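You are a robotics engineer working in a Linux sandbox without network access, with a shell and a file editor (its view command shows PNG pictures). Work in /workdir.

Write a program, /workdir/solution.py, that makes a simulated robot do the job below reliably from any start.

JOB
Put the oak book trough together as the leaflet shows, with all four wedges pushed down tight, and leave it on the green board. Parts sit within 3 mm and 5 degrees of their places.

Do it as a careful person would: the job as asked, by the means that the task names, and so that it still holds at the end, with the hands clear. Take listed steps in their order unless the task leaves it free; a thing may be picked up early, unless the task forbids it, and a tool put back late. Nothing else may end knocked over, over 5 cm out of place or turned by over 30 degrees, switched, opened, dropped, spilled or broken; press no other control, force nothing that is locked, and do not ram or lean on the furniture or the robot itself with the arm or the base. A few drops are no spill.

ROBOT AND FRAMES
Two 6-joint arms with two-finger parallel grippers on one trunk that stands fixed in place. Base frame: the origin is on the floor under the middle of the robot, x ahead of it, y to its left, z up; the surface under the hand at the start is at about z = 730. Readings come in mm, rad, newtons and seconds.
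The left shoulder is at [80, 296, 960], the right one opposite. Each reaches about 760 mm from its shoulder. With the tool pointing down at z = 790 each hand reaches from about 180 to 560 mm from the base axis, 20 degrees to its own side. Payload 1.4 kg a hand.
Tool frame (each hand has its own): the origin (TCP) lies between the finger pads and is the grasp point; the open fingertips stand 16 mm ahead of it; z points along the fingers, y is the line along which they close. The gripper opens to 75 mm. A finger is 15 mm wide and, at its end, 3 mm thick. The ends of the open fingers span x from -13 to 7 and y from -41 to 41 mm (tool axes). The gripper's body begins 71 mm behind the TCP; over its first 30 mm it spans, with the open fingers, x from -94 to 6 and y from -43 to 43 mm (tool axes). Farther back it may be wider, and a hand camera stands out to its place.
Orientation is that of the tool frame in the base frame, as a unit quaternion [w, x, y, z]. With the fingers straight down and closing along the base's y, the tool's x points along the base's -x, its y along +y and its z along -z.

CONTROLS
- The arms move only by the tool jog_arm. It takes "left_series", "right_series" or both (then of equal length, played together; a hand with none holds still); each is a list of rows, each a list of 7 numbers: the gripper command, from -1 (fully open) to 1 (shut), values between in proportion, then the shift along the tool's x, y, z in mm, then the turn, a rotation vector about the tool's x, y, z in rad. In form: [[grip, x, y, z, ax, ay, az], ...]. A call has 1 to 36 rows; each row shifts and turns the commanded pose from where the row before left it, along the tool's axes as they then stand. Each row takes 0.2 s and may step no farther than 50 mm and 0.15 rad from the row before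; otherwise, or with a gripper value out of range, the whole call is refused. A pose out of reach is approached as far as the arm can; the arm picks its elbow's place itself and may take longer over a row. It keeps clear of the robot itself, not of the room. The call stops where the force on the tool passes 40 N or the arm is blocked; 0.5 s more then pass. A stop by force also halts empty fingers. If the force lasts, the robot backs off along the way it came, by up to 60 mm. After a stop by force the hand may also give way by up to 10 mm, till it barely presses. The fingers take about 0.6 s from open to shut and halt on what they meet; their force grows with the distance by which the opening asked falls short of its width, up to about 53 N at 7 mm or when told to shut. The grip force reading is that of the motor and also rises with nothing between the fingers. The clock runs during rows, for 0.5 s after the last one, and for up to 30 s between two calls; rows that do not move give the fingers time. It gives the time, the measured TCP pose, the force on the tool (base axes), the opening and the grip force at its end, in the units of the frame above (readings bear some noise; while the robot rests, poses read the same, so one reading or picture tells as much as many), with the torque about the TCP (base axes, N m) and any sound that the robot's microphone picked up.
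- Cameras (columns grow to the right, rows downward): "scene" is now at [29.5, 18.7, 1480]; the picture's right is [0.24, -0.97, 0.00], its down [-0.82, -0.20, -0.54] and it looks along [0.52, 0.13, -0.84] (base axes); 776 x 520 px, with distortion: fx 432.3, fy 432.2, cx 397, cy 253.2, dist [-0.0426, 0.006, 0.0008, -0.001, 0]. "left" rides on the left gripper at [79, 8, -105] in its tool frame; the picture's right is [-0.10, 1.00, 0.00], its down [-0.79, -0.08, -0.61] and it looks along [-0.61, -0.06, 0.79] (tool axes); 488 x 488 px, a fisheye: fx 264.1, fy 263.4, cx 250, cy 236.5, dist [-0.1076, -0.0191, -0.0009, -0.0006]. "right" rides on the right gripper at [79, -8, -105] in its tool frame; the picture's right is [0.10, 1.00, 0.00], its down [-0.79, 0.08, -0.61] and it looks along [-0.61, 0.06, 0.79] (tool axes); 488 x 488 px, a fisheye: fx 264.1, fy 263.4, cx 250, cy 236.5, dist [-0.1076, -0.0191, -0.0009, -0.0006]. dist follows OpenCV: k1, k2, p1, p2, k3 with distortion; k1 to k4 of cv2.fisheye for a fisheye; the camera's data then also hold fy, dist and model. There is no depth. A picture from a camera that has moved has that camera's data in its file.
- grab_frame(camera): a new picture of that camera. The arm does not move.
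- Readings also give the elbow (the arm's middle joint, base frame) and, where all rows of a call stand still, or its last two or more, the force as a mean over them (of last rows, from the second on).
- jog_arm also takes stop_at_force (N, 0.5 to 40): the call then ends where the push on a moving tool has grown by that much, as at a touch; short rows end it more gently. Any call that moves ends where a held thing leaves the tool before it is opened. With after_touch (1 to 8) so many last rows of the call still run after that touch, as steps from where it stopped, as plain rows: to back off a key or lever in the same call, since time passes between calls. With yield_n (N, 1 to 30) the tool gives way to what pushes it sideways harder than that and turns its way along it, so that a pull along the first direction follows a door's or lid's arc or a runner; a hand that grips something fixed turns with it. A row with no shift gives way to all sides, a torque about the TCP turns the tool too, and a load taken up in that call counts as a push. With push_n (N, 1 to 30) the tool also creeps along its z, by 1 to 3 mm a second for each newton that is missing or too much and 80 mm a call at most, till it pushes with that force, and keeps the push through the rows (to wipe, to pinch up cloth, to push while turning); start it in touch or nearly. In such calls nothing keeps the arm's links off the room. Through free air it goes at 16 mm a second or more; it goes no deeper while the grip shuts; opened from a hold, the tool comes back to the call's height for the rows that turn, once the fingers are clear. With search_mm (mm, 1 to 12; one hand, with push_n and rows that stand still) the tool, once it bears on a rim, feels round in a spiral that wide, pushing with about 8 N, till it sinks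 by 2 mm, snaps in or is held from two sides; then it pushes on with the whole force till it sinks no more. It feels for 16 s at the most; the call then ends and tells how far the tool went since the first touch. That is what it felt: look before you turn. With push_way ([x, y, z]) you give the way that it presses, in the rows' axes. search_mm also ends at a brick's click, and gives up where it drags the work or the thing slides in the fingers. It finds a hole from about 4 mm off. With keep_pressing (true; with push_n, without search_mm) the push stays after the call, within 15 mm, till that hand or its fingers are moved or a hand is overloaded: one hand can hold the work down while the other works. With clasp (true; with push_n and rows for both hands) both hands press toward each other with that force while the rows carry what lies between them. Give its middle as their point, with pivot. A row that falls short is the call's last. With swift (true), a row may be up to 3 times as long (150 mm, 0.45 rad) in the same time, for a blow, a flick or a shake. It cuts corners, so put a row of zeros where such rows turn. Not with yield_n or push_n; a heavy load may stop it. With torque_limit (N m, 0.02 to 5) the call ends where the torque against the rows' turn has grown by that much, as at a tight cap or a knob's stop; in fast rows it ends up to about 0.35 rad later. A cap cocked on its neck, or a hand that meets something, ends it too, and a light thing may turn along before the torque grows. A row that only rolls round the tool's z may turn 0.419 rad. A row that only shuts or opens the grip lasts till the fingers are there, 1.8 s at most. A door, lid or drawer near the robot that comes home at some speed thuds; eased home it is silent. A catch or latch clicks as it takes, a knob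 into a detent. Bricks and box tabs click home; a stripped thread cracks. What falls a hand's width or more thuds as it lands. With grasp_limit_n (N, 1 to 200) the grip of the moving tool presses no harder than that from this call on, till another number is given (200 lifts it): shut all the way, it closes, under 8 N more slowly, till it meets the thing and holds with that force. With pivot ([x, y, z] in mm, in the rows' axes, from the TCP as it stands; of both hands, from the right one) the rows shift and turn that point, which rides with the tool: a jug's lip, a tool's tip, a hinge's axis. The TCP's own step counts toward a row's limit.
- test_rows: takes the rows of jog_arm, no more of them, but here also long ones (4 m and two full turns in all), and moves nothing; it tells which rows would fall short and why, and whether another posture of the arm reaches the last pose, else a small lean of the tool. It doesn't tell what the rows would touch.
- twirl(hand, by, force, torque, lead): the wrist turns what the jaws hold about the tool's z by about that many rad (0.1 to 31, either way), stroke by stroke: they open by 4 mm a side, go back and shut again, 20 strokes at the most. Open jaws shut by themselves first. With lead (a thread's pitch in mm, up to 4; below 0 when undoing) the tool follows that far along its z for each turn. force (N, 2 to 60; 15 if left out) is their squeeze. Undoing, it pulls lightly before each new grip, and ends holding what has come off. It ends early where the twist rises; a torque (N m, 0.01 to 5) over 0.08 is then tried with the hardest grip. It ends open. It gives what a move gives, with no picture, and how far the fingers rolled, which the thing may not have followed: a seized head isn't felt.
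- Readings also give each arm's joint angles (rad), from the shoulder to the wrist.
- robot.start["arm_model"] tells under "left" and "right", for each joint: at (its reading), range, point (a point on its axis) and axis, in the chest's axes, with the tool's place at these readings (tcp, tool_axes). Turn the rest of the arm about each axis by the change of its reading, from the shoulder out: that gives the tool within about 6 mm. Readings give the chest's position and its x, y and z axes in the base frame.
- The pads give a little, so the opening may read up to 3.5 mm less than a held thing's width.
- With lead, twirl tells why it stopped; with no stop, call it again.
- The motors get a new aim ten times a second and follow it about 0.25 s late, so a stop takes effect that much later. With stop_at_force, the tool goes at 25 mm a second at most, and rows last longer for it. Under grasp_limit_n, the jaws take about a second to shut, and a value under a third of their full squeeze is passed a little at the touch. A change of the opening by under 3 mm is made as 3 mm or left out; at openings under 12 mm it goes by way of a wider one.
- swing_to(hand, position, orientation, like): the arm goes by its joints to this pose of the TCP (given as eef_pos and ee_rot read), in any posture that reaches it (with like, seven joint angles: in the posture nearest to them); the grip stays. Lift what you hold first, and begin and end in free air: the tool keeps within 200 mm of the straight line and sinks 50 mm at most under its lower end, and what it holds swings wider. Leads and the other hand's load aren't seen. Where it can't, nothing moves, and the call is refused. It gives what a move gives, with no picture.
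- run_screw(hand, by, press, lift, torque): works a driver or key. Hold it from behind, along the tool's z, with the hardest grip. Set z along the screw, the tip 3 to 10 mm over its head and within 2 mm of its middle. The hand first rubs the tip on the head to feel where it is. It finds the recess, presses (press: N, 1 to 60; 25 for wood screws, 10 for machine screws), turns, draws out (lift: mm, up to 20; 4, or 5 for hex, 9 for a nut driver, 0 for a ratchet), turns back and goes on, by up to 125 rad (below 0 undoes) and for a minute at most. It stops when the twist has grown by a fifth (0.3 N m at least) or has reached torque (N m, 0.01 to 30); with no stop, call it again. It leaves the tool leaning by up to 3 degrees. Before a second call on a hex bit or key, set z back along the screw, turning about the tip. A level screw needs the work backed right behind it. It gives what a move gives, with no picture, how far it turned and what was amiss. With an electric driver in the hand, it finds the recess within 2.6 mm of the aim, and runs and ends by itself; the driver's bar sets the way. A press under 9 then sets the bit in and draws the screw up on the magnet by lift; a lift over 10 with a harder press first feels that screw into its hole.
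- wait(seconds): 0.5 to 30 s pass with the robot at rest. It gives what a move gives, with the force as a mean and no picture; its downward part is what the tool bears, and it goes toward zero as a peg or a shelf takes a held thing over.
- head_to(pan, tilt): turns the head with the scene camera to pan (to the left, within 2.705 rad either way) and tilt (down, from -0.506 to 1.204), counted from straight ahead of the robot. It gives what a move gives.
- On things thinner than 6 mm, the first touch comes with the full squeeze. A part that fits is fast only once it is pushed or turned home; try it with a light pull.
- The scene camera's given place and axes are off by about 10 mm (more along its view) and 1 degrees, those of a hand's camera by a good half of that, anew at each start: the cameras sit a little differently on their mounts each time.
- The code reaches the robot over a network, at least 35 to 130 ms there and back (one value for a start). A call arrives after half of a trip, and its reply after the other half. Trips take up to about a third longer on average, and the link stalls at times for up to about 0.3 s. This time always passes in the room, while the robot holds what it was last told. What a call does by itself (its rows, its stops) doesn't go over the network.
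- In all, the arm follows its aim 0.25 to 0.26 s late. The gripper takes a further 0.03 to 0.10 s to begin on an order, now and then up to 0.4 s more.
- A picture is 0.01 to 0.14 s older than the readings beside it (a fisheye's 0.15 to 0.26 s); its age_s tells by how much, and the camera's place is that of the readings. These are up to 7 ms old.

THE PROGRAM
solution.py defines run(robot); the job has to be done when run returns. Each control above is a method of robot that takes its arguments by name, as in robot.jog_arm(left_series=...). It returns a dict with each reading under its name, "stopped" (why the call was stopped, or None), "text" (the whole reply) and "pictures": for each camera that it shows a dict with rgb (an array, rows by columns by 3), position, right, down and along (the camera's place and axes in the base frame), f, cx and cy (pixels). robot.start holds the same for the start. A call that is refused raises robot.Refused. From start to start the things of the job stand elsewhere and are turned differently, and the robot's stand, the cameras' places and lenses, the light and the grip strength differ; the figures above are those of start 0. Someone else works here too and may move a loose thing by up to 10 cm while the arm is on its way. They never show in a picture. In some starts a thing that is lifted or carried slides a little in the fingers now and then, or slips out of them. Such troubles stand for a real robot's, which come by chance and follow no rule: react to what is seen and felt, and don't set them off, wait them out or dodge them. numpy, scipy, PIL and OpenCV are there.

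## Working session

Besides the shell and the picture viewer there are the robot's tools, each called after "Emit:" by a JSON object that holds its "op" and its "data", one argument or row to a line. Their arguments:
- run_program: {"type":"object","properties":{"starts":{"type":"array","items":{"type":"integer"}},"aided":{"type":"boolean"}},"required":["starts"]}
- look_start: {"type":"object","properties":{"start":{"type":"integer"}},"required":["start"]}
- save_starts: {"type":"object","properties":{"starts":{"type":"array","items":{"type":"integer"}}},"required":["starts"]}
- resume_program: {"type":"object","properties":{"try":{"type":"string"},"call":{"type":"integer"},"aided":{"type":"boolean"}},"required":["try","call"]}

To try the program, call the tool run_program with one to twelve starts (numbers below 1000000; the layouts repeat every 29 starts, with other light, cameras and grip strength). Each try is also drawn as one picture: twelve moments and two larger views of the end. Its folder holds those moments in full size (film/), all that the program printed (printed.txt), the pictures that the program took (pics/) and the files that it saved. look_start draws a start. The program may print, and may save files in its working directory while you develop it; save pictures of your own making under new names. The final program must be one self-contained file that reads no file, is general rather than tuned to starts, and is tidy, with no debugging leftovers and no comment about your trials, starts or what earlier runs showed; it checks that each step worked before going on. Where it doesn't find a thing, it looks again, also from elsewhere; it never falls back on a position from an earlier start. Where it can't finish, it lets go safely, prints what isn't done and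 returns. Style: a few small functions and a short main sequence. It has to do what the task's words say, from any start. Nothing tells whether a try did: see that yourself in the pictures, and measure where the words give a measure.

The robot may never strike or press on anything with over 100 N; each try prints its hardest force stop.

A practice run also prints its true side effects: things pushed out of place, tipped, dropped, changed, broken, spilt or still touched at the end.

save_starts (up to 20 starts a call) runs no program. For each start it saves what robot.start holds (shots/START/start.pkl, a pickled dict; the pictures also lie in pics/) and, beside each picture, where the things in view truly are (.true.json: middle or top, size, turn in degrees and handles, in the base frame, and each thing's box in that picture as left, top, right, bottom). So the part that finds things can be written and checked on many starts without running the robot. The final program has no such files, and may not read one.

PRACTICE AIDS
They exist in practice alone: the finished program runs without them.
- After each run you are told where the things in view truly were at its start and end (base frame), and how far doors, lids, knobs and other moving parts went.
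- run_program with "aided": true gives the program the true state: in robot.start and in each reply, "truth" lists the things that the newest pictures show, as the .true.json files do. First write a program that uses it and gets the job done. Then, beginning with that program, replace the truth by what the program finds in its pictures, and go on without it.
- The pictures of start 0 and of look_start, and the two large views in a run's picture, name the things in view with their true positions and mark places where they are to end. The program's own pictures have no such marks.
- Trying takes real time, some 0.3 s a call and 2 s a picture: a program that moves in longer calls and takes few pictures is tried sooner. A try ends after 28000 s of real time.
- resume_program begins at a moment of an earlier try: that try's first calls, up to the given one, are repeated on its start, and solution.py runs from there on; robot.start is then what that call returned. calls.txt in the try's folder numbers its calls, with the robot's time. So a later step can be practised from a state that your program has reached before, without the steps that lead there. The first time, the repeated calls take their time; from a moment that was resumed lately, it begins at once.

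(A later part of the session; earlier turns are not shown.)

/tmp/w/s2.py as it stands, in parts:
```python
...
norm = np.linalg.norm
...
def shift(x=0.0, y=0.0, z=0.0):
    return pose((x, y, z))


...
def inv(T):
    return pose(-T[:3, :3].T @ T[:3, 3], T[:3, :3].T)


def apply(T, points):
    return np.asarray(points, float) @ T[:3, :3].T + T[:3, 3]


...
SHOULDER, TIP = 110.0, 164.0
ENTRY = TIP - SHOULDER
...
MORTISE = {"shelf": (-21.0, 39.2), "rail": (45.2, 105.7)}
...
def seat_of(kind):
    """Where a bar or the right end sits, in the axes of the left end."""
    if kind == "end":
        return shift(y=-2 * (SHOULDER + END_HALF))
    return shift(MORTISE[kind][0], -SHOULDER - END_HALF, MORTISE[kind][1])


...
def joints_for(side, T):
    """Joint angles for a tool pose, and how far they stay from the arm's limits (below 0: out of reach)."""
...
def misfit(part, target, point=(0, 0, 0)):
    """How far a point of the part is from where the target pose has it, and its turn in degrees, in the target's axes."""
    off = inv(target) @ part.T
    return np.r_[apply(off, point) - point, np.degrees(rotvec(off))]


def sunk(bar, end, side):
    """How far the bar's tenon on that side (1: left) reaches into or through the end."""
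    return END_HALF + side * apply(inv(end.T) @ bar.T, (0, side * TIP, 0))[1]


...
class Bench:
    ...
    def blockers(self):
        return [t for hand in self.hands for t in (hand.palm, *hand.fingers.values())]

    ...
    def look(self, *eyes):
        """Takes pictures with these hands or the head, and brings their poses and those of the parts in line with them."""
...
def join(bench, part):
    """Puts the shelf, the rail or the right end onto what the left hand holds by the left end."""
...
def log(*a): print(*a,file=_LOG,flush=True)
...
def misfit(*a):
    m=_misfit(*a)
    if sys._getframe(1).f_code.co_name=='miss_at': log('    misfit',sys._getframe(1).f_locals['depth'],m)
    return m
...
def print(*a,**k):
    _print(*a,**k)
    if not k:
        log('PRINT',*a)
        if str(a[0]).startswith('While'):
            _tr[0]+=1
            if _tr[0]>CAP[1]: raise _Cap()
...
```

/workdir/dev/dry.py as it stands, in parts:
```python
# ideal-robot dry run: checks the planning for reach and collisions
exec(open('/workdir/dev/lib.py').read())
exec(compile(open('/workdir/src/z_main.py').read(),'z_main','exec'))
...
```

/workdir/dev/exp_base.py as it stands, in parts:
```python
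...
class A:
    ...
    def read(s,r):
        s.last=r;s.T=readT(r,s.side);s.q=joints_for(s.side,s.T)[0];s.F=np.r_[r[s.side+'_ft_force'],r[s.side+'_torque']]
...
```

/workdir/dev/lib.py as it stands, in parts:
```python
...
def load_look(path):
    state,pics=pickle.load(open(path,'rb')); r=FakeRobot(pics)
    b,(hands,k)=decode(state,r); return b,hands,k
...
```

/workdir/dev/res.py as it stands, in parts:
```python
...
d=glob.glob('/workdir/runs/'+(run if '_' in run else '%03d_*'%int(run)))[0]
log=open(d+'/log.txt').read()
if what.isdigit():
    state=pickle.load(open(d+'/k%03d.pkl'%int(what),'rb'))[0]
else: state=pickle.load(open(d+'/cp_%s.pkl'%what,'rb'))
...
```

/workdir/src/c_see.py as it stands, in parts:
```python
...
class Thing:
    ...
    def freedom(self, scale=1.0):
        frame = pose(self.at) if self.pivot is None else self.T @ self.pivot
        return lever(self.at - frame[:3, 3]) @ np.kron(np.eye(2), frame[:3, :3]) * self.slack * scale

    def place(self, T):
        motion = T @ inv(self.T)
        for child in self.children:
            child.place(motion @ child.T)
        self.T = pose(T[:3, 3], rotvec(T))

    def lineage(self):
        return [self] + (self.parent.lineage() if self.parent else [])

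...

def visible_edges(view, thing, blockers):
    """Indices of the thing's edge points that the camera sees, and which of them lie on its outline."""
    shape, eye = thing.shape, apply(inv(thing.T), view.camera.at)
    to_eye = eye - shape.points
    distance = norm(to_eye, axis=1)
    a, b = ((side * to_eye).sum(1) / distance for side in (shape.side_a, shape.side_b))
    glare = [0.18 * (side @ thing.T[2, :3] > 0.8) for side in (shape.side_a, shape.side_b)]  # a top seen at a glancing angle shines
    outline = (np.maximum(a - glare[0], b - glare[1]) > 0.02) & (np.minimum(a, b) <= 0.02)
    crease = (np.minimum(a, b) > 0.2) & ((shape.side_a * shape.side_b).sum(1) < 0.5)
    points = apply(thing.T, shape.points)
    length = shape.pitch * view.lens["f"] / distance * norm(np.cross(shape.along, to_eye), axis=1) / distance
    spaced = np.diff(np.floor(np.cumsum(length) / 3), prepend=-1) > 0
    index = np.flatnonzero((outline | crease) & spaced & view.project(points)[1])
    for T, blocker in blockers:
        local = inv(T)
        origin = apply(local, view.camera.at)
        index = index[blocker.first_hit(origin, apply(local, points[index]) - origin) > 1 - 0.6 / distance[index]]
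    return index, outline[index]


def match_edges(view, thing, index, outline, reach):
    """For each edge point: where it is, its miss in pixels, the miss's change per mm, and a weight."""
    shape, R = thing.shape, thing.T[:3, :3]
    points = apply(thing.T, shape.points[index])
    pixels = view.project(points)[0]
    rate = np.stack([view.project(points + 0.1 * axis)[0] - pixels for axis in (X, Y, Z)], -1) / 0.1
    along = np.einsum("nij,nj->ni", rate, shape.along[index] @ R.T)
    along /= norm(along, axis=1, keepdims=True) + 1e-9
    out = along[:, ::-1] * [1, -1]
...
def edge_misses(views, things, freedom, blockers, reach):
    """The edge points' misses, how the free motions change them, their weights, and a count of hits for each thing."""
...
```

View /tmp/a.png

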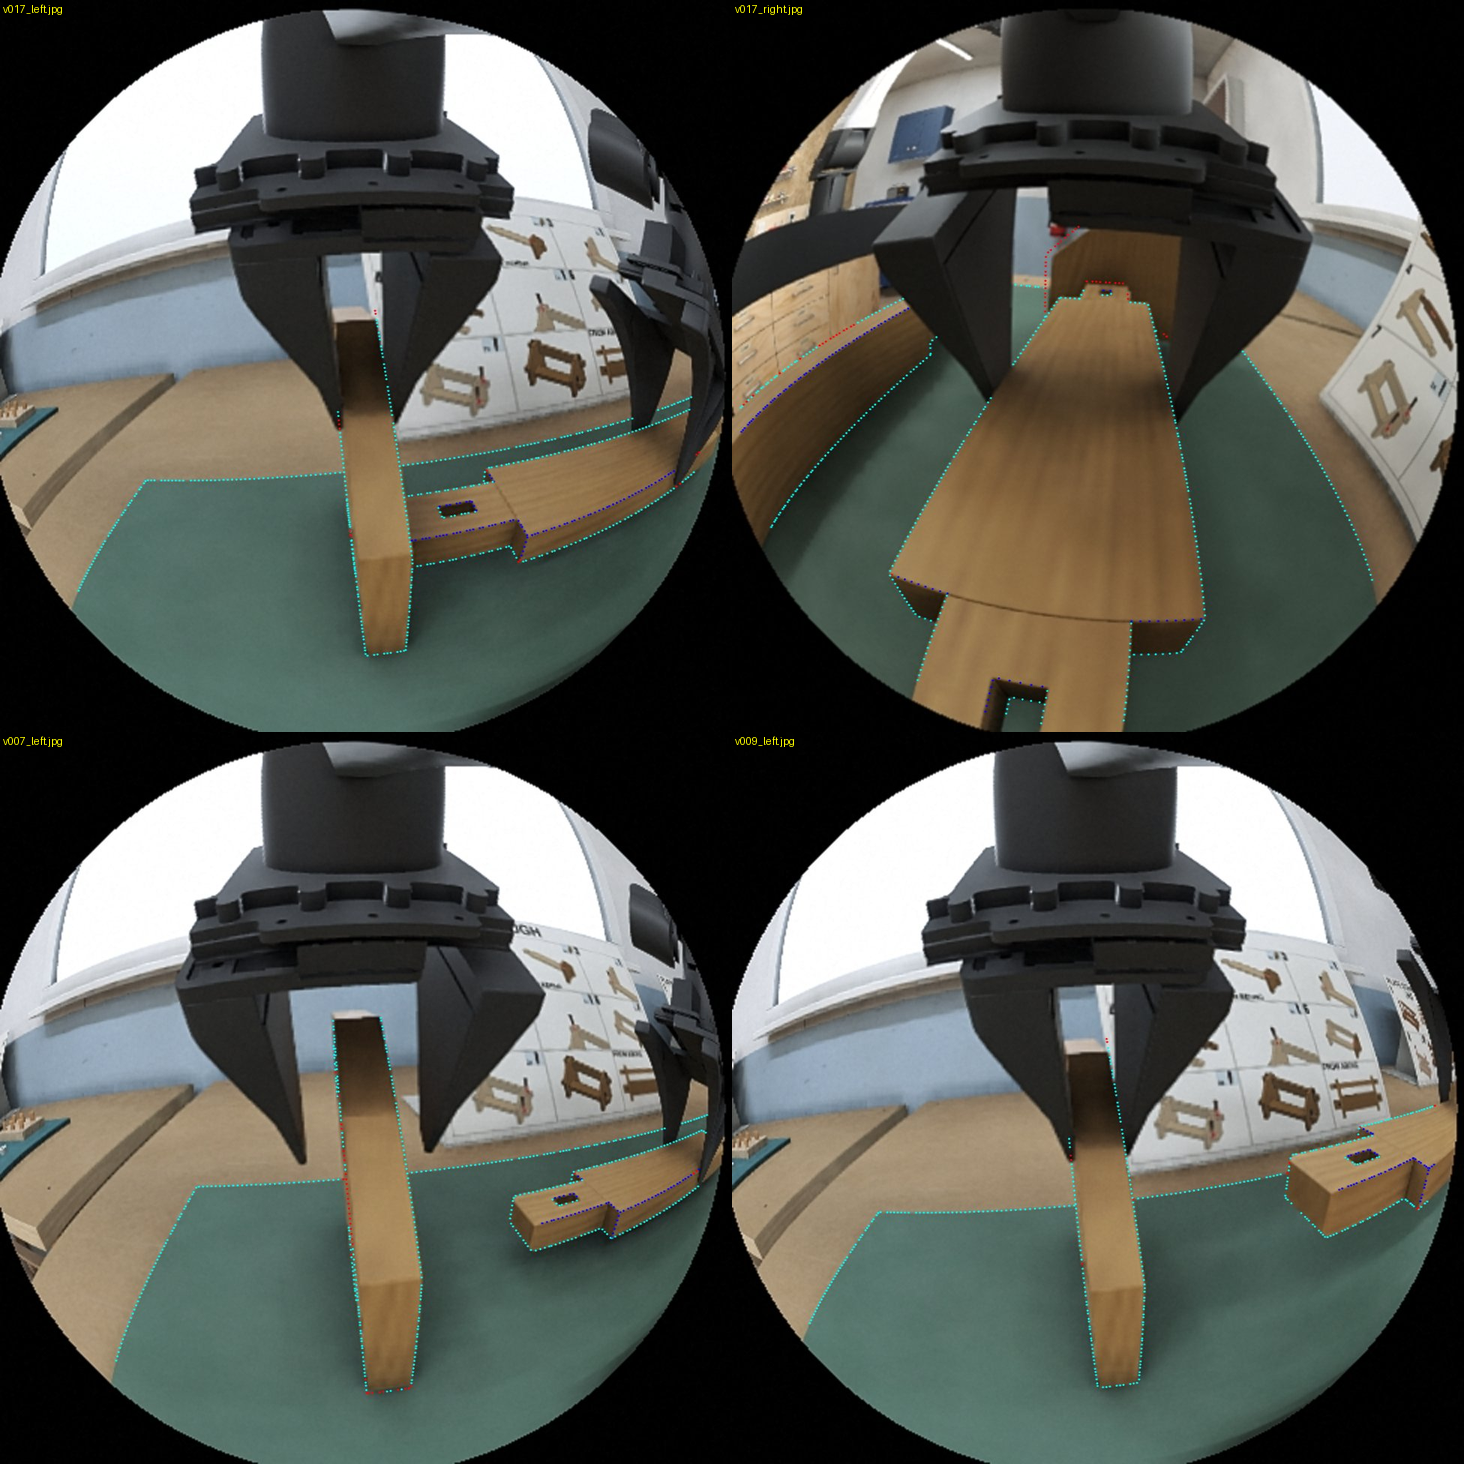

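```bash
cd /workdir; cat > /tmp/ve.py <<'E'
import sys
exec(open('/workdir/dev/lib.py').read())
import re
np.set_printoptions(precision=2,suppress=True,linewidth=200)
V=sys.argv[1]
src=open('/workdir/src/c_see.py').read()
src=src[src.index('def visible_edges'):src.index('def match_edges')]
A='> 0.02) & (np.minimum(a, b) <= 0.02)'
if 'z' in V: src=src.replace(A,'> 0.0) & (np.minimum(a, b) <= 0.0)')
if 'b' in V: src=src.replace(A,'> 0.02) & (np.minimum(a, b) <= -0.02)')
if 'n' in V: src=src.replace(A,'> 0.005) & (np.minimum(a, b) <= -0.005)')
if 'c' in V: src=src.replace('.sum(1) < 0.5)','.sum(1) < (0.8 if thing.name=="end" else 0.5))')
exec(src)
res={}
for R in sorted(glob.glob('/workdir/runs/03[89]_*')):
    L=open(R+'/log.txt').read().split('\n'); k=None; first=True
    for l in L:
        if l.startswith('feed'): kind=l.split()[1]; sec='second' in l; nose=eval(l[l.index('('):l.index(')')+1].replace('np.float64',''))
        if l.startswith('  look'): k=int(l.split()[1])
        if 'FED' in l and kind!='wedge' and (l.endswith('True') or (R.endswith('126') and k in(17,24))):
            b,hands,_=load_look(R+'/k%03d.pkl'%k)
            for i in range(3):
                for h in b.hands: h.seen_at=h.at
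                s=b.look(*hands)
            if kind=='end':
                bar=b.shelf if nose[0]<0 else b.rail; e=b.ends[1]
                off=apply(inv(e.T)@bar.T,(0,sunk(bar,e,-1)/2-TIP,0))[[0,2]]-MORTISE[bar.name]
            else:
                bar=getattr(b,kind); e=b.ends[0]
                off=apply(inv(e.T)@bar.T,(0,TIP-max(sunk(bar,e,1),0)/2,0))[[0,2]]-MORTISE[bar.name]
            sh=[]
            for v in b.views:
                t=edge_misses([v],[e],{e:e.freedom()},[p for p in b.parts if p is not e]+b.blockers(),2)[3][e]; sh.append(t[0]/max(t[1],1))
            if l.endswith('True'): res.setdefault(kind,[]).append(np.r_[off,sh])
            else: print(V,R[-3:],k,off,sunk(bar,e,1),np.array(sh))
for kind,r in res.items():
    r=np.array(r); print(V,kind,len(r),'mean',r.mean(0),'sd',r[:,:2].std(0),'max',np.abs(r[:,:2]).max(0),'min share',np.sort(r[:,2:],0)[:3].mean(0))
pickle.dump(res,open('/tmp/ve_%s.pkl'%V,'wb'))
E
export OMP_NUM_THREADS=1; (timeout 280 python3 /tmp/ve.py o; timeout 280 python3 /tmp/ve.py z) > /tmp/o1.txt 2>&1 & (timeout 280 python3 /tmp/ve.py b; timeout 280 python3 /tmp/ve.py bc) > /tmp/o2.txt 2>&1; wait; cat /tmp/o1.txt /tmp/o2.txt
```

```text
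o 126 17 [ 0.33 -1.39] -1.656235740043229 [0.11 0.95 0.74]
o 126 24 [0.13 0.57] -1.621023416626059 [0.29 0.93 0.69]
o shelf 21 mean [-0.12 -0.1   0.95  0.96  0.94] sd [0.27 0.37] max [0.61 0.65] min share [0.88 0.87 0.88]
o rail 21 mean [-0.19  0.17  0.92  0.98  0.89] sd [0.41 0.41] max [1.04 0.93] min share [0.82 0.92 0.81]
o end 42 mean [ 0.26 -0.44  0.94  0.92  0.91] sd [0.61 0.73] max [1.33 2.25] min share [0.85 0.76 0.78]
z 126 17 [-2.4   0.68] -1.3348251715822528 [0.55 0.9  0.91]
z 126 24 [-0.73  1.72] -1.4352890269418594 [0.14 0.97 0.87]
z shelf 21 mean [-0.11 -0.07  0.95  0.97  0.94] sd [0.28 0.34] max [0.58 0.62] min share [0.88 0.89 0.88]
z rail 21 mean [-0.19  0.21  0.92  0.98  0.9 ] sd [0.41 0.41] max [1.15 1.01] min share [0.83 0.95 0.83]
z end 42 mean [ 0.25 -0.48  0.94  0.91  0.92] sd [0.6  0.68] max [1.23 1.63] min share [0.85 0.77 0.78]
b 126 17 [-4.27  1.08] -0.8526637832034112 [0.64 0.91 0.83]
b 126 24 [-0.56  1.42] -1.5443602557241718 [0.16 0.98 0.87]
b shelf 21 mean [-0.11 -0.07  0.95  0.97  0.94] sd [0.27 0.31] max [0.47 0.67] min share [0.86 0.88 0.88]
b rail 21 mean [-0.26  0.28  0.92  0.98  0.9 ] sd [0.39 0.37] max [0.94 0.92] min share [0.82 0.93 0.81]
b end 42 mean [ 0.3  -0.65  0.95  0.92  0.91] sd [0.58 0.56] max [1.29 1.78] min share [0.86 0.78 0.79]
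bc 126 17 [-4.27  1.1 ] -0.8468056828606336 [0.67 0.9  0.83]
bc 126 24 [-2.9   0.86] -1.1574239737563232 [0.56 0.92 0.79]
bc shelf 21 mean [-0.11 -0.04  0.94  0.97  0.94] sd [0.26 0.34] max [0.48 0.66] min share [0.86 0.88 0.86]
bc rail 21 mean [-0.23  0.27  0.92  0.98  0.89] sd [0.4  0.38] max [1.02 0.95] min share [0.8  0.92 0.82]
bc end 42 mean [ 0.31 -0.69  0.95  0.91  0.91] sd [0.54 0.58] max [1.15 1.7 ] min share [0.86 0.77 0.8 ]
```

```bash
cd /workdir; cat > /tmp/vr.py <<'E'
import sys
exec(open('/workdir/dev/lib.py').read())
np.set_printoptions(precision=2,suppress=True,linewidth=200)
R,k0,k1=sys.argv[1],int(sys.argv[2]),int(sys.argv[3])
old=visible_edges
def variant(V):
    src=open('/workdir/src/c_see.py').read()
    src=src[src.index('def visible_edges'):src.index('def match_edges')]
    A='> 0.02) & (np.minimum(a, b) <= 0.02)'
    if 'z' in V: src=src.replace(A,'> 0.0) & (np.minimum(a, b) <= 0.0)')
    if 'b' in V: src=src.replace(A,'> 0.02) & (np.minimum(a, b) <= -0.02)')
    if 'B' in V: src=src.replace(A,'> 0.04) & (np.minimum(a, b) <= -0.03)')
    if 'c' in V: src=src.replace('.sum(1) < 0.5)','.sum(1) < (0.8 if thing.name=="end" else 0.5))')
    g=dict(globals()); exec(src,g); return g['visible_edges']
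Vs=sys.argv[4:]; F={V:variant(V) for V in Vs}; D={V:None for V in Vs}
def things(b): return [*b.hands,*b.parts]
for k in range(k0,k1+1):
    visible_edges=old
    b,hands,_=load_look(R+'/k%03d.pkl'%k); b.look(*hands); after=[t.T for t in things(b)]
    def rep(b):
        e=b.ends[0]; sh=[]
        for v in b.views:
            t=edge_misses([v],[e],{e:e.freedom()},[p for p in b.parts if p is not e]+b.blockers(),2)[3][e]; sh.append(t[0]/max(t[1],1))
        m=misfit(b.shelf,e.T@seat_of('shelf')@shift(y=-ENTRY),(0,TIP,0))[:3]
        return '%s %s %s'%((inv(b.left.T)@e.T)[:3,3].round(1),m.round(1) if len(sh)>1 else '',np.array(sh))
    out=['%d o '%k+rep(b)]
    for V in Vs:
        visible_edges=F[V]
        b,hands,_=load_look(R+'/k%03d.pkl'%k)
        if D[V]:
            goal=[t.T@d for t,d in zip(things(b),D[V])]
            for t,T in sorted(zip(things(b),goal),key=lambda x:len(x[0].lineage())): t.place(T)
            for h in b.hands: h.offsets=joints_for(h.side,inv(h.base)@h.T)[0]-h.q
        b.look(*hands); D[V]=[inv(A)@t.T for A,t in zip(after,things(b))]
        out.append(V+' '+rep(b))
    print(' | '.join(out))
E
OMP_NUM_THREADS=1 timeout 500 python3 /tmp/vr.py runs/039_start126 4 24 b bc
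```

```text
4 o [ 74.4  -4.7 210.4]  [0.91] | b [ 74.4  -4.6 210.3]  [0.97] | bc [ 74.6  -4.6 210.4]  [0.97]
5 o [ 34.4  -2.9 154. ]  [0.97] | b [ 34.4  -2.8 153.9]  [1.] | bc [ 34.5  -2.8 154. ]  [1.]
6 o [ 39.5   1.1 116.8]  [0.99] | b [ 39.5   1.2 116.8]  [1.] | bc [ 39.5   1.2 117.1]  [1.]
7 o [43.7 -0.6 88.9]  [0.84] | b [42.5 -0.9 90.9]  [1.] | bc [42.5 -1.  91.3]  [1.]
8 o [42.2 -0.9 88.9]  [0.92] | b [42.7 -1.2 91.6]  [0.99] | bc [42.5 -1.3 92.1]  [1.]
9 o [ 40.8  -0.3 100.2]  [0.97] | b [40.8  0.9 98.6]  [0.94] | bc [40.9  0.9 98.9]  [0.96]
10 o [ 41.   -0.3 100.8]  [0.96] | b [40.8  1.  98.7]  [0.96] | bc [40.9  1.  98.9]  [0.97]
11 o [ 40.8  -0.1 101.3] [  2.8 -20.5  -5. ] [0.14 0.96 0.8 ] | b [ 43.1   0.7 108.8] [ -1.5 -20.4   2.1] [0.93 0.99 0.91] | bc [ 43.3   0.6 108.6] [ -1.4 -20.4   2. ] [0.93 0.99 0.94]
12 o [ 40.7  -0.1 102.2] [-3.2 -1.4  0.6] [0.32 0.97 0.77] | b [ 42.9   0.7 109.2] [-7.4 -1.2  6.6] [1.   0.98 0.93] | bc [ 43.2   0.6 108.8] [-7.3 -1.1  6.4] [1.   1.   0.93]
13 o [ 40.6  -0.1 102.8] [-0.9 -2.   0.3] [0.31 0.96 0.75] | b [ 42.8   0.6 109.2] [-4.7 -1.9  5.7] [1.   0.98 0.97] | bc [ 43.1   0.5 108.9] [-4.7 -1.8  5.6] [0.94 0.99 0.93]
14 o [ 40.4  -0.1 103. ] [-0.3 -1.6 -2.8] [0.1  0.94 0.68] | b [ 42.8   0.6 109.4] [-3.9 -1.4  2.7] [0.9  0.98 0.91] | bc [ 43.1   0.5 109. ] [-3.9 -1.4  2.4] [0.9  0.99 0.93]
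15 o [ 40.4  -0.1 103. ] [-1.2 -3.5 -1.4] [0.07 0.95 0.75] | b [ 42.4   0.4 109.5] [-5.3 -3.2  4. ] [1.   0.99 0.94] | bc [ 43.1   0.6 109.1] [-5.  -3.3  3.9] [0.95 0.98 0.93]
16 o [ 40.3  -0.1 103.5] [-0.7 -2.4  0.3] [0.28 0.96 0.69] | b [ 42.5   0.4 109.5] [-4.4 -2.2  5.3] [0.94 0.99 0.91] | bc [ 42.9   0.5 109.2] [-4.4 -2.1  5.1] [0.95 0.98 0.9 ]
17 o [ 40.3  -0.1 103.6] [ 0.2 -1.6 -1.4] [0.06 0.95 0.74] | b [ 42.8   0.5 109.4] [-3.3 -1.5  3.5] [0.86 0.96 0.85] | bc [ 43.2   0.5 109.1] [-3.2 -1.4  3.4] [0.85 0.97 0.87]
18 o [ 40.3  -0.1 103.7] [-0.7 -3.4 -0.8] [0.07 0.94 0.77] | b [ 42.8   0.3 109.6] [-4.5 -3.1  4.2] [0.95 0.98 0.91] | bc [ 43.1   0.6 109.2] [-4.4 -3.2  4. ] [0.89 0.96 0.87]
19 o [ 40.2  -0.1 104. ] [-2.  -2.9 -0.1] [0.33 0.95 0.81] | b [ 42.3   0.4 109.6] [-5.9 -2.7  4.4] [1.   0.97 0.88] | bc [ 43.    0.4 109.4] [-5.7 -2.7  4.4] [1.   0.98 0.87]
20 o [ 40.2  -0.1 103.8] [-0.3 -1.6 -2.1] [0.12 0.96 0.7 ] | b [ 42.5   0.4 109.5] [-3.9 -1.4  2.6] [0.95 1.   0.82] | bc [ 43.    0.3 109.3] [-3.7 -1.4  2.5] [0.95 1.   0.87]
21 o [ 40.2  -0.1 103.6] [-1.2 -3.5 -1.5] [0.12 0.94 0.84] | b [ 42.5   0.4 109.7] [-5.1 -3.1  3.6] [0.95 0.97 0.97] | bc [ 43.1   0.4 109.4] [-5.  -3.1  3.4] [0.95 0.99 0.94]
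22 o [ 40.2  -0.1 103.5] [-1.6 -1.5  0.9] [0.31 0.95 0.71] | b [ 42.1   0.3 109.8] [-5.9 -1.1  6. ] [1.   0.98 0.88] | bc [ 43.2   0.5 109.3] [-5.6 -1.2  5.9] [0.94 0.98 0.93]
23 o [ 40.2  -0.1 103.4] [-0.9 -1.5  0.9] [0.32 0.95 0.65] | b [ 42.5   0.4 109.7] [-5.  -1.2  6.3] [1.   0.99 0.97] | bc [ 43.1   0.4 109.3] [-4.9 -1.2  6.1] [0.94 0.99 0.97]
24 o [ 40.2  -0.2 103.9] [ 0.2 -1.6  0.3] [0.27 0.95 0.69] | b [ 42.5   0.3 109.6] [-3.5 -1.4  5. ] [0.89 0.98 0.88] | bc [ 43.2   0.6 109.2] [-3.3 -1.5  4.9] [0.89 0.96 0.91]
```

```bash
cd /workdir; python3 - <<'E'
s=open('/tmp/ve.py').read()
s=s.replace("exec(src)","if 'm' in V: src=src.replace(A,'> 2.5 / distance) & (np.minimum(a, b) < -2.5 / distance)')\nexec(src)")
s=s.replace("kind!='wedge' and (","(kind=='wedge')==('W' in V) and (")
s=s.replace("            if kind=='end':\n","""            if kind=='wedge':
                h=hands[0]; e=h.load; bar=min(b.bars,key=lambda r:norm(apply(r.T,(0,135*h.sign,0))-e.at)); off=apply(inv(bar.T),e.at)[:2]*[1,h.sign]-[0,135]
            elif kind=='end':
""")
s=s.replace("(R.endswith('126') and k in(17,24))","(R.endswith('126') and k in(17,24) and kind!='wedge')")
open('/tmp/ve.py','w').write(s)
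s=open('/tmp/vr.py').read()
s=s.replace("    g=dict","    if 'm' in V: src=src.replace(A,'> 2.5 / distance) & (np.minimum(a, b) < -2.5 / distance)')\n    g=dict")
open('/tmp/vr.py','w').write(s)
E
export OMP_NUM_THREADS=1; (timeout 280 python3 /tmp/ve.py m; timeout 280 python3 /tmp/vr.py runs/039_start126 4 17 m | cut -d'|' -f2) > /tmp/o1.txt 2>&1 & (timeout 280 python3 /tmp/ve.py oW; timeout 280 python3 /tmp/ve.py mW) > /tmp/o2.txt 2>&1; wait; cat /tmp/o1.txt /tmp/o2.txt
```

```text
m 126 17 [-4.27  1.1 ] -0.8398463720763516 [0.65 0.91 0.87]
m 126 24 [-4.1   1.29] -0.9549567301718014 [0.72 0.94 0.83]
m shelf 21 mean [-0.1  -0.06  0.94  0.97  0.94] sd [0.26 0.33] max [0.47 0.69] min share [0.86 0.89 0.87]
m rail 21 mean [-0.26  0.28  0.92  0.98  0.9 ] sd [0.39 0.38] max [0.97 0.93] min share [0.82 0.93 0.84]
m end 42 mean [ 0.29 -0.65  0.95  0.92  0.91] sd [0.61 0.58] max [1.35 1.7 ] min share [0.87 0.76 0.79]
 m [ 74.3  -5.2 210.9]  [0.9]
 m [ 34.3  -3.  154.3]  [1.]
 m [ 39.5   1.2 117.1]  [1.]
 m [42.5 -0.9 91.1]  [1.]
 m [42.6 -1.3 91.7]  [1.]
 m [40.8  1.  98.8]  [0.96]
 m [40.8  1.1 98.9]  [0.96]
 m [ 43.1  -0.1 108.6] [ -1.3 -20.    1.8] [0.87 0.97 0.89]
 m [ 43.2  -0.1 109.1] [-7.3 -0.9  6.6] [0.97 0.97 0.93]
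 m [ 43.1  -0.1 109.2] [-4.6 -1.5  5.7] [0.94 0.95 0.97]
 m [ 43.   -0.1 109.3] [-3.9 -1.1  2.7] [0.95 0.96 0.94]
 m [ 42.7  -0.1 109.4] [-5.1 -2.9  4. ] [0.95 0.96 0.93]
 m [ 42.6  -0.1 109.5] [-4.4 -1.9  5.3] [0.95 0.96 0.9 ]
 m [ 42.8  -0.1 109.5] [-3.3 -1.1  3.6] [0.95 0.96 0.9 ]
oW wedge 82 mean [-0.51  1.25  0.88] sd [0.42 1.32] max [1.69 4.13] min share [0.5]
mW wedge 82 mean [-0.52  1.3   0.87] sd [0.41 1.3 ] max [1.69 4.14] min share [0.47]
```

```bash
cd /workdir; grep -n -B14 -A30 "PRINT While" runs/039_start128/log.txt | cut -c1-170
```

```text
87-  look 24 t=147 (0.2s) 0.93 r[-0.5 -0.5 -0.3  0.1 -0.   0.1] s1.00/17 e0.97/92 b0.99/100 w0.94/54 w0.67/21 w0.33/18 w1.00/20
88-  look 25 t=150 (0.2s) 0.93 r[ 4.5  1.8  0.3 -1.   0.4 -0.5] r1.00/19 e0.98/52 b0.98/101 w1.00/53 w0.73/22 w0.33/18 w0.86/14
89-  look 26 t=153 (0.2s) 0.92 r[ 1.2  0.4  0.8 -0.1 -0.4  0. ] r1.00/21 e0.98/52 b0.97/101 w0.98/53 w0.77/22 w0.28/18 w0.79/14
90-release right hand
91-  look 27 t=158 (0.2s) 0.93 r[-0.2 -1.9 -1.1  0.6 -0.1  0.2] s1.00/11 r0.98/48 e1.00/46 b0.92/107 w0.89/47 w0.82/28 w0.65/17 w0.93/14
92-       tilt 1.0 s L1.6 [-1.  -5.1]
93-take right hand wedge
94-  choose come_near  1.00 (0.0s)
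95-  look 28 t=167 (0.4s) 0.92 r[-0.9  1.4  3.2 -0.8  0.   0.1] s0.93/41 r0.70/83 e0.96/158 b0.99/135 w1.00/23 w1.00/24 w0.93/27 w0.96/27
96-       tilt 1.0 s L1.6 [-2.3 -5.1]
97-  look 29 t=170 (0.3s) 0.95 r[-0.4  0.8 -0.2  0.1 -0.   0.1] s1.00/38 r0.94/72 e0.98/156 b0.97/157 w1.00/27 w0.90/30 w0.91/32 w1.00/30
98-  look 30 t=174 (0.3s) 0.97 r[ 0.2  0.5 -0.2 -0.1 -0.1 -0. ] s0.97/32 r0.95/87 e0.97/156 b1.00/160 w0.96/26 w1.00/34 w1.00/36 w1.00/36
99-lift right hand 40
100-  look 31 t=178 (0.2s) 0.94 r[-0.8 -0.4 -0.2  0.1 -0.2 -0.2] s0.96/54 r0.97/100 e0.93/182 b1.00/130 w0.37/27 w1.00/22 w1.00/26 w1.00/32
101:PRINT While wedging the shelf on the left: the wedge has slid in the right hand
102-recover False
103-set_aside left hand
104-  look 32 t=181 (0.2s) 0.99 l[ 0.5  1.2  1.7 -0.3  0.   0.2] s1.00/209 e0.95/119
105-release left hand
106-  look 33 t=186 (0.2s) 0.97 l[ 0.7 -1.3  1.  -0.1  0.2  0. ] s1.00/210 e0.92/175
107-       tilt 4.5 s L0.5 [ 0.2 -7.6]
108-park left hand
109-set_aside right hand
110-  choose set_aside [ 491.14 -223.34  740.     -0.     -0.   -136.52] 0.76 (0.8s)
111-  look 34 t=210 (0.5s) 0.89 r[ 1.8  1.2 -0.5  0.   1.  -0.1] s0.93/67 r0.16/45 e0.94/291 b1.00/44 w0.74/27 w0.91/23
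112-  look 35 t=214 (0.4s) 0.90 r[ 0.1 -0.4  0.7 -0.  -0.   0.2] s0.95/62 r0.24/46 e0.94/295 b1.00/47 w0.71/28 w1.00/23
113-release right hand
114-  look 36 t=219 (0.4s) 0.89 r[ 0.1  0.  -0.6 -0.  -0.   0. ] s0.97/91 r0.39/38 e0.92/252 b0.95/57 w0.86/36 w1.00/30 w1.00/19
115-       tilt 4.6 s L0.5 [ 0.2 -7.6]
116-park right hand
117-find_again
118-search wedge
119-    found True 0.94 [ 490.   -224.51  741.77    0.32    0.23 -136.39]
120-fasten left hand shelf
121-supply_wedge left hand shelf
122-lay_by shelf
123-  choose best_grasp [  -0.    -11.     66.   -100.84  100.84   41.77] 0.25 (0.0s)
124-take left hand wedge
125-  choose come_near  1.00 (0.0s)
126-  look 37 t=235 (0.2s) 0.94 l[-2.   2.2 -4.6  0.6 -0.2 -0.3] s1.00/12 r0.95/41 e0.95/188 b0.84/68 w0.91/55 w1.00/27
127-       tilt 4.6 s L0.5 [ 0.6 -8. ]
128-  look 38 t=240 (0.2s) 0.92 l[ 1.9  0.6 -0.3  0.1  0.2  0.3] e0.92/211 b0.89/75 w0.86/73 w0.96/27
129-  look 39 t=250 (0.2s) 0.94 l[ 0.3 -1.  -0.1  0.   0.1  0.1] e0.94/254 b0.97/69 w0.88/78 w1.00/28
130-  look 40 t=258 (0.2s) 0.93 l[ 1.1  1.1 -0.4 -0.1  0.1  0.2] e0.91/253 b0.96/50 w0.91/76 w1.00/26
131-  look 41 t=267 (0.2s) 0.96 l[-0.3 -0.6  0.2  0.2 -0.1 -0. ] e0.98/256 b0.95/62 w0.89/76 w1.00/28
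--
505-  look 145 t=853 (0.2s) 0.91 r[ 0.1 -0.3  0.4  0.  -0.   0. ] s1.00/46 r0.98/48 e0.96/190 w0.69/29 w0.80/20
506-       tilt 0.1 s L0.3 [0.7 0.8] R-0.6 r L-1.1 [0.4 0.5] R0.9 ws+1 0.7 ws-1 0.1 wr+1 3.6 wr-1 4.5
507-    push 14.1 moved [-0.14  0.5   0.1 ] 
508-  look 146 t=857 (0.2s) 0.93 r[ 0.  -0.4 -0.3  0.  -0.  -0.2] s1.00/49 r1.00/44 e0.96/190 w0.72/29 w0.88/17
509-       tilt 0.1 s L0.3 [0.7 0.8] R-0.4 r L-1.1 [0.3 0.5] R1.3 ws+1 0.7 ws-1 0.1 wr+1 3.6 wr-1 4.3
510-    push 18.2 moved [-0.27 -0.   -0.3 ] 
511-  look 147 t=860 (0.2s) 0.92 r[ 0.1 -0.2  0.1 -0.   0.   0. ] s1.00/48 r1.00/45 e0.95/188 w0.78/27 w0.94/17
512-       tilt 0.1 s L0.3 [0.7 0.8] R-0.4 r L-1.1 [0.3 0.6] R1.3 ws+1 0.7 ws-1 0.1 wr+1 3.6 wr-1 4.1
513-    push 14.1 moved [ 0.26 -0.86 -0.03] 
514-  look 148 t=864 (0.2s) 0.92 r[-0.3  0.2 -0.   0.   0.   0.1] s1.00/47 r1.00/46 e0.96/189 w0.81/27 w0.82/17
515-       tilt 0.2 s L0.3 [0.7 0.8] R-0.4 r L-1.2 [0.3 0.7] R1.4 ws+1 0.7 ws-1 0.2 wr+1 3.6 wr-1 4.1
516-    push 18.2 moved [-0.15  1.06 -0.53] 
517-  look 149 t=868 (0.2s) 0.93 r[-0.1 -0.6  0.4 -0.1 -0.1 -0.1] s1.00/47 r1.00/44 e0.95/190 w0.77/31 w1.00/17
518-       tilt 0.2 s L0.3 [0.7 0.9] R-0.4 r L-1.2 [0.3 0.7] R1.1 ws+1 0.7 ws-1 0.2 wr+1 3.6 wr-1 3.9
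519:PRINT While wedging the rail on the right: the wedge does not go down
520-recover False
521-park left hand
522-release right hand
523-  look 150 t=878 (0.2s) 0.88 r[-1.3  1.3 -0.8 -0.   0.1  0.3] s1.00/38 r1.00/42 e0.95/22 e0.95/162 w0.81/21 w0.17/23
524-       tilt 0.2 s L0.3 [0.7 0.8] R-0.4 r L-1.1 [0.3 0.5] R1.0 ws+1 0.7 ws-1 0.2 wr+1 3.6 wr-1 5.8
525-park right hand
526-find_again
527-fasten right hand rail
528-take right hand wedge
529-  choose come_near  1.00 (0.0s)
530-  look 151 t=888 (0.2s) 0.88 r[-1.  -3.2  0.4  0.1 -0.3  0. ] s0.97/34 r0.94/36 e0.94/35 e0.93/169 w0.91/22 w0.41/27
531-       tilt 0.1 s L0.5 [-0.5  0.6] R-0.4 r L-0.4 [-0.9  0.2] R0.5 ws+1 0.7 ws-1 0.2 wr+1 3.6 wr-1 5.8
532-    gauge -1.0 0.72/25
533-  look 152 t=890 (0.2s) 0.91 r[-0.2 -0.1  0.3 -0.  -0.  -0.3] s1.00/42 r1.00/43 e0.79/14 e0.94/172 w0.96/25 w0.73/22
534-  look 153 t=900 (0.2s) 0.90 r[-0.   0.1 -0.4 -0.1 -0.1  0.1] s1.00/46 r0.97/36 e0.94/189 w0.87/30 w0.71/28
535-  look 154 t=909 (0.2s) 0.90 r[ 0.1 -0.1  0.1  0.1  0.1 -0.2] s1.00/47 r0.95/37 e0.95/189 w0.77/30 w0.71/24
536-drive right hand rail
537-    push 9.1 moved [-0.15 -0.23 -1.67] 
538-  look 155 t=914 (0.2s) 0.90 r[ 0.1  0.   0.4  0.  -0.1 -0. ] s1.00/48 r1.00/35 e0.94/192 w0.86/29 w0.67/21
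539-       tilt 0.1 s L0.5 [-0.3  0.7] R-0.5 r L-0.4 [-0.7  0.4] R0.9 ws+1 0.7 ws-1 0.3 wr+1 3.6 wr-1 -2.4
540-    push 14.1 moved [-0.33  0.25 -0.88] 
541-  look 156 t=918 (0.2s) 0.89 r[ 0.3 -0.1  0.1 -0.1 -0.  -0. ] s1.00/47 r0.94/36 e0.92/194 w0.83/30 w0.64/22
542-       tilt 0.1 s L0.5 [-0.2  0.8] R-0.5 r L-0.4 [-0.6  0.5] R0.9 ws+1 0.7 ws-1 0.4 wr+1 3.6 wr-1 -3.2
543-release right hand
544-  look 157 t=923 (0.2s) 0.89 r[-1.   0.9 -0.6 -0.1  0.1  0.2] s1.00/43 r1.00/43 e0.94/16 e0.93/164 w0.78/23 w0.54/24
545-       tilt 0.2 s L0.5 [-0.2  0.8] R-0.4 r L-0.4 [-0.7  0.5] R0.7 ws+1 0.7 ws-1 0.4 wr+1 3.6 wr-1 -2.0
546-checkpoint 7 t= 922.6
547-fasten left hand shelf
548-take left hand wedge
549-  choose come_near  1.00 (0.0s)
```

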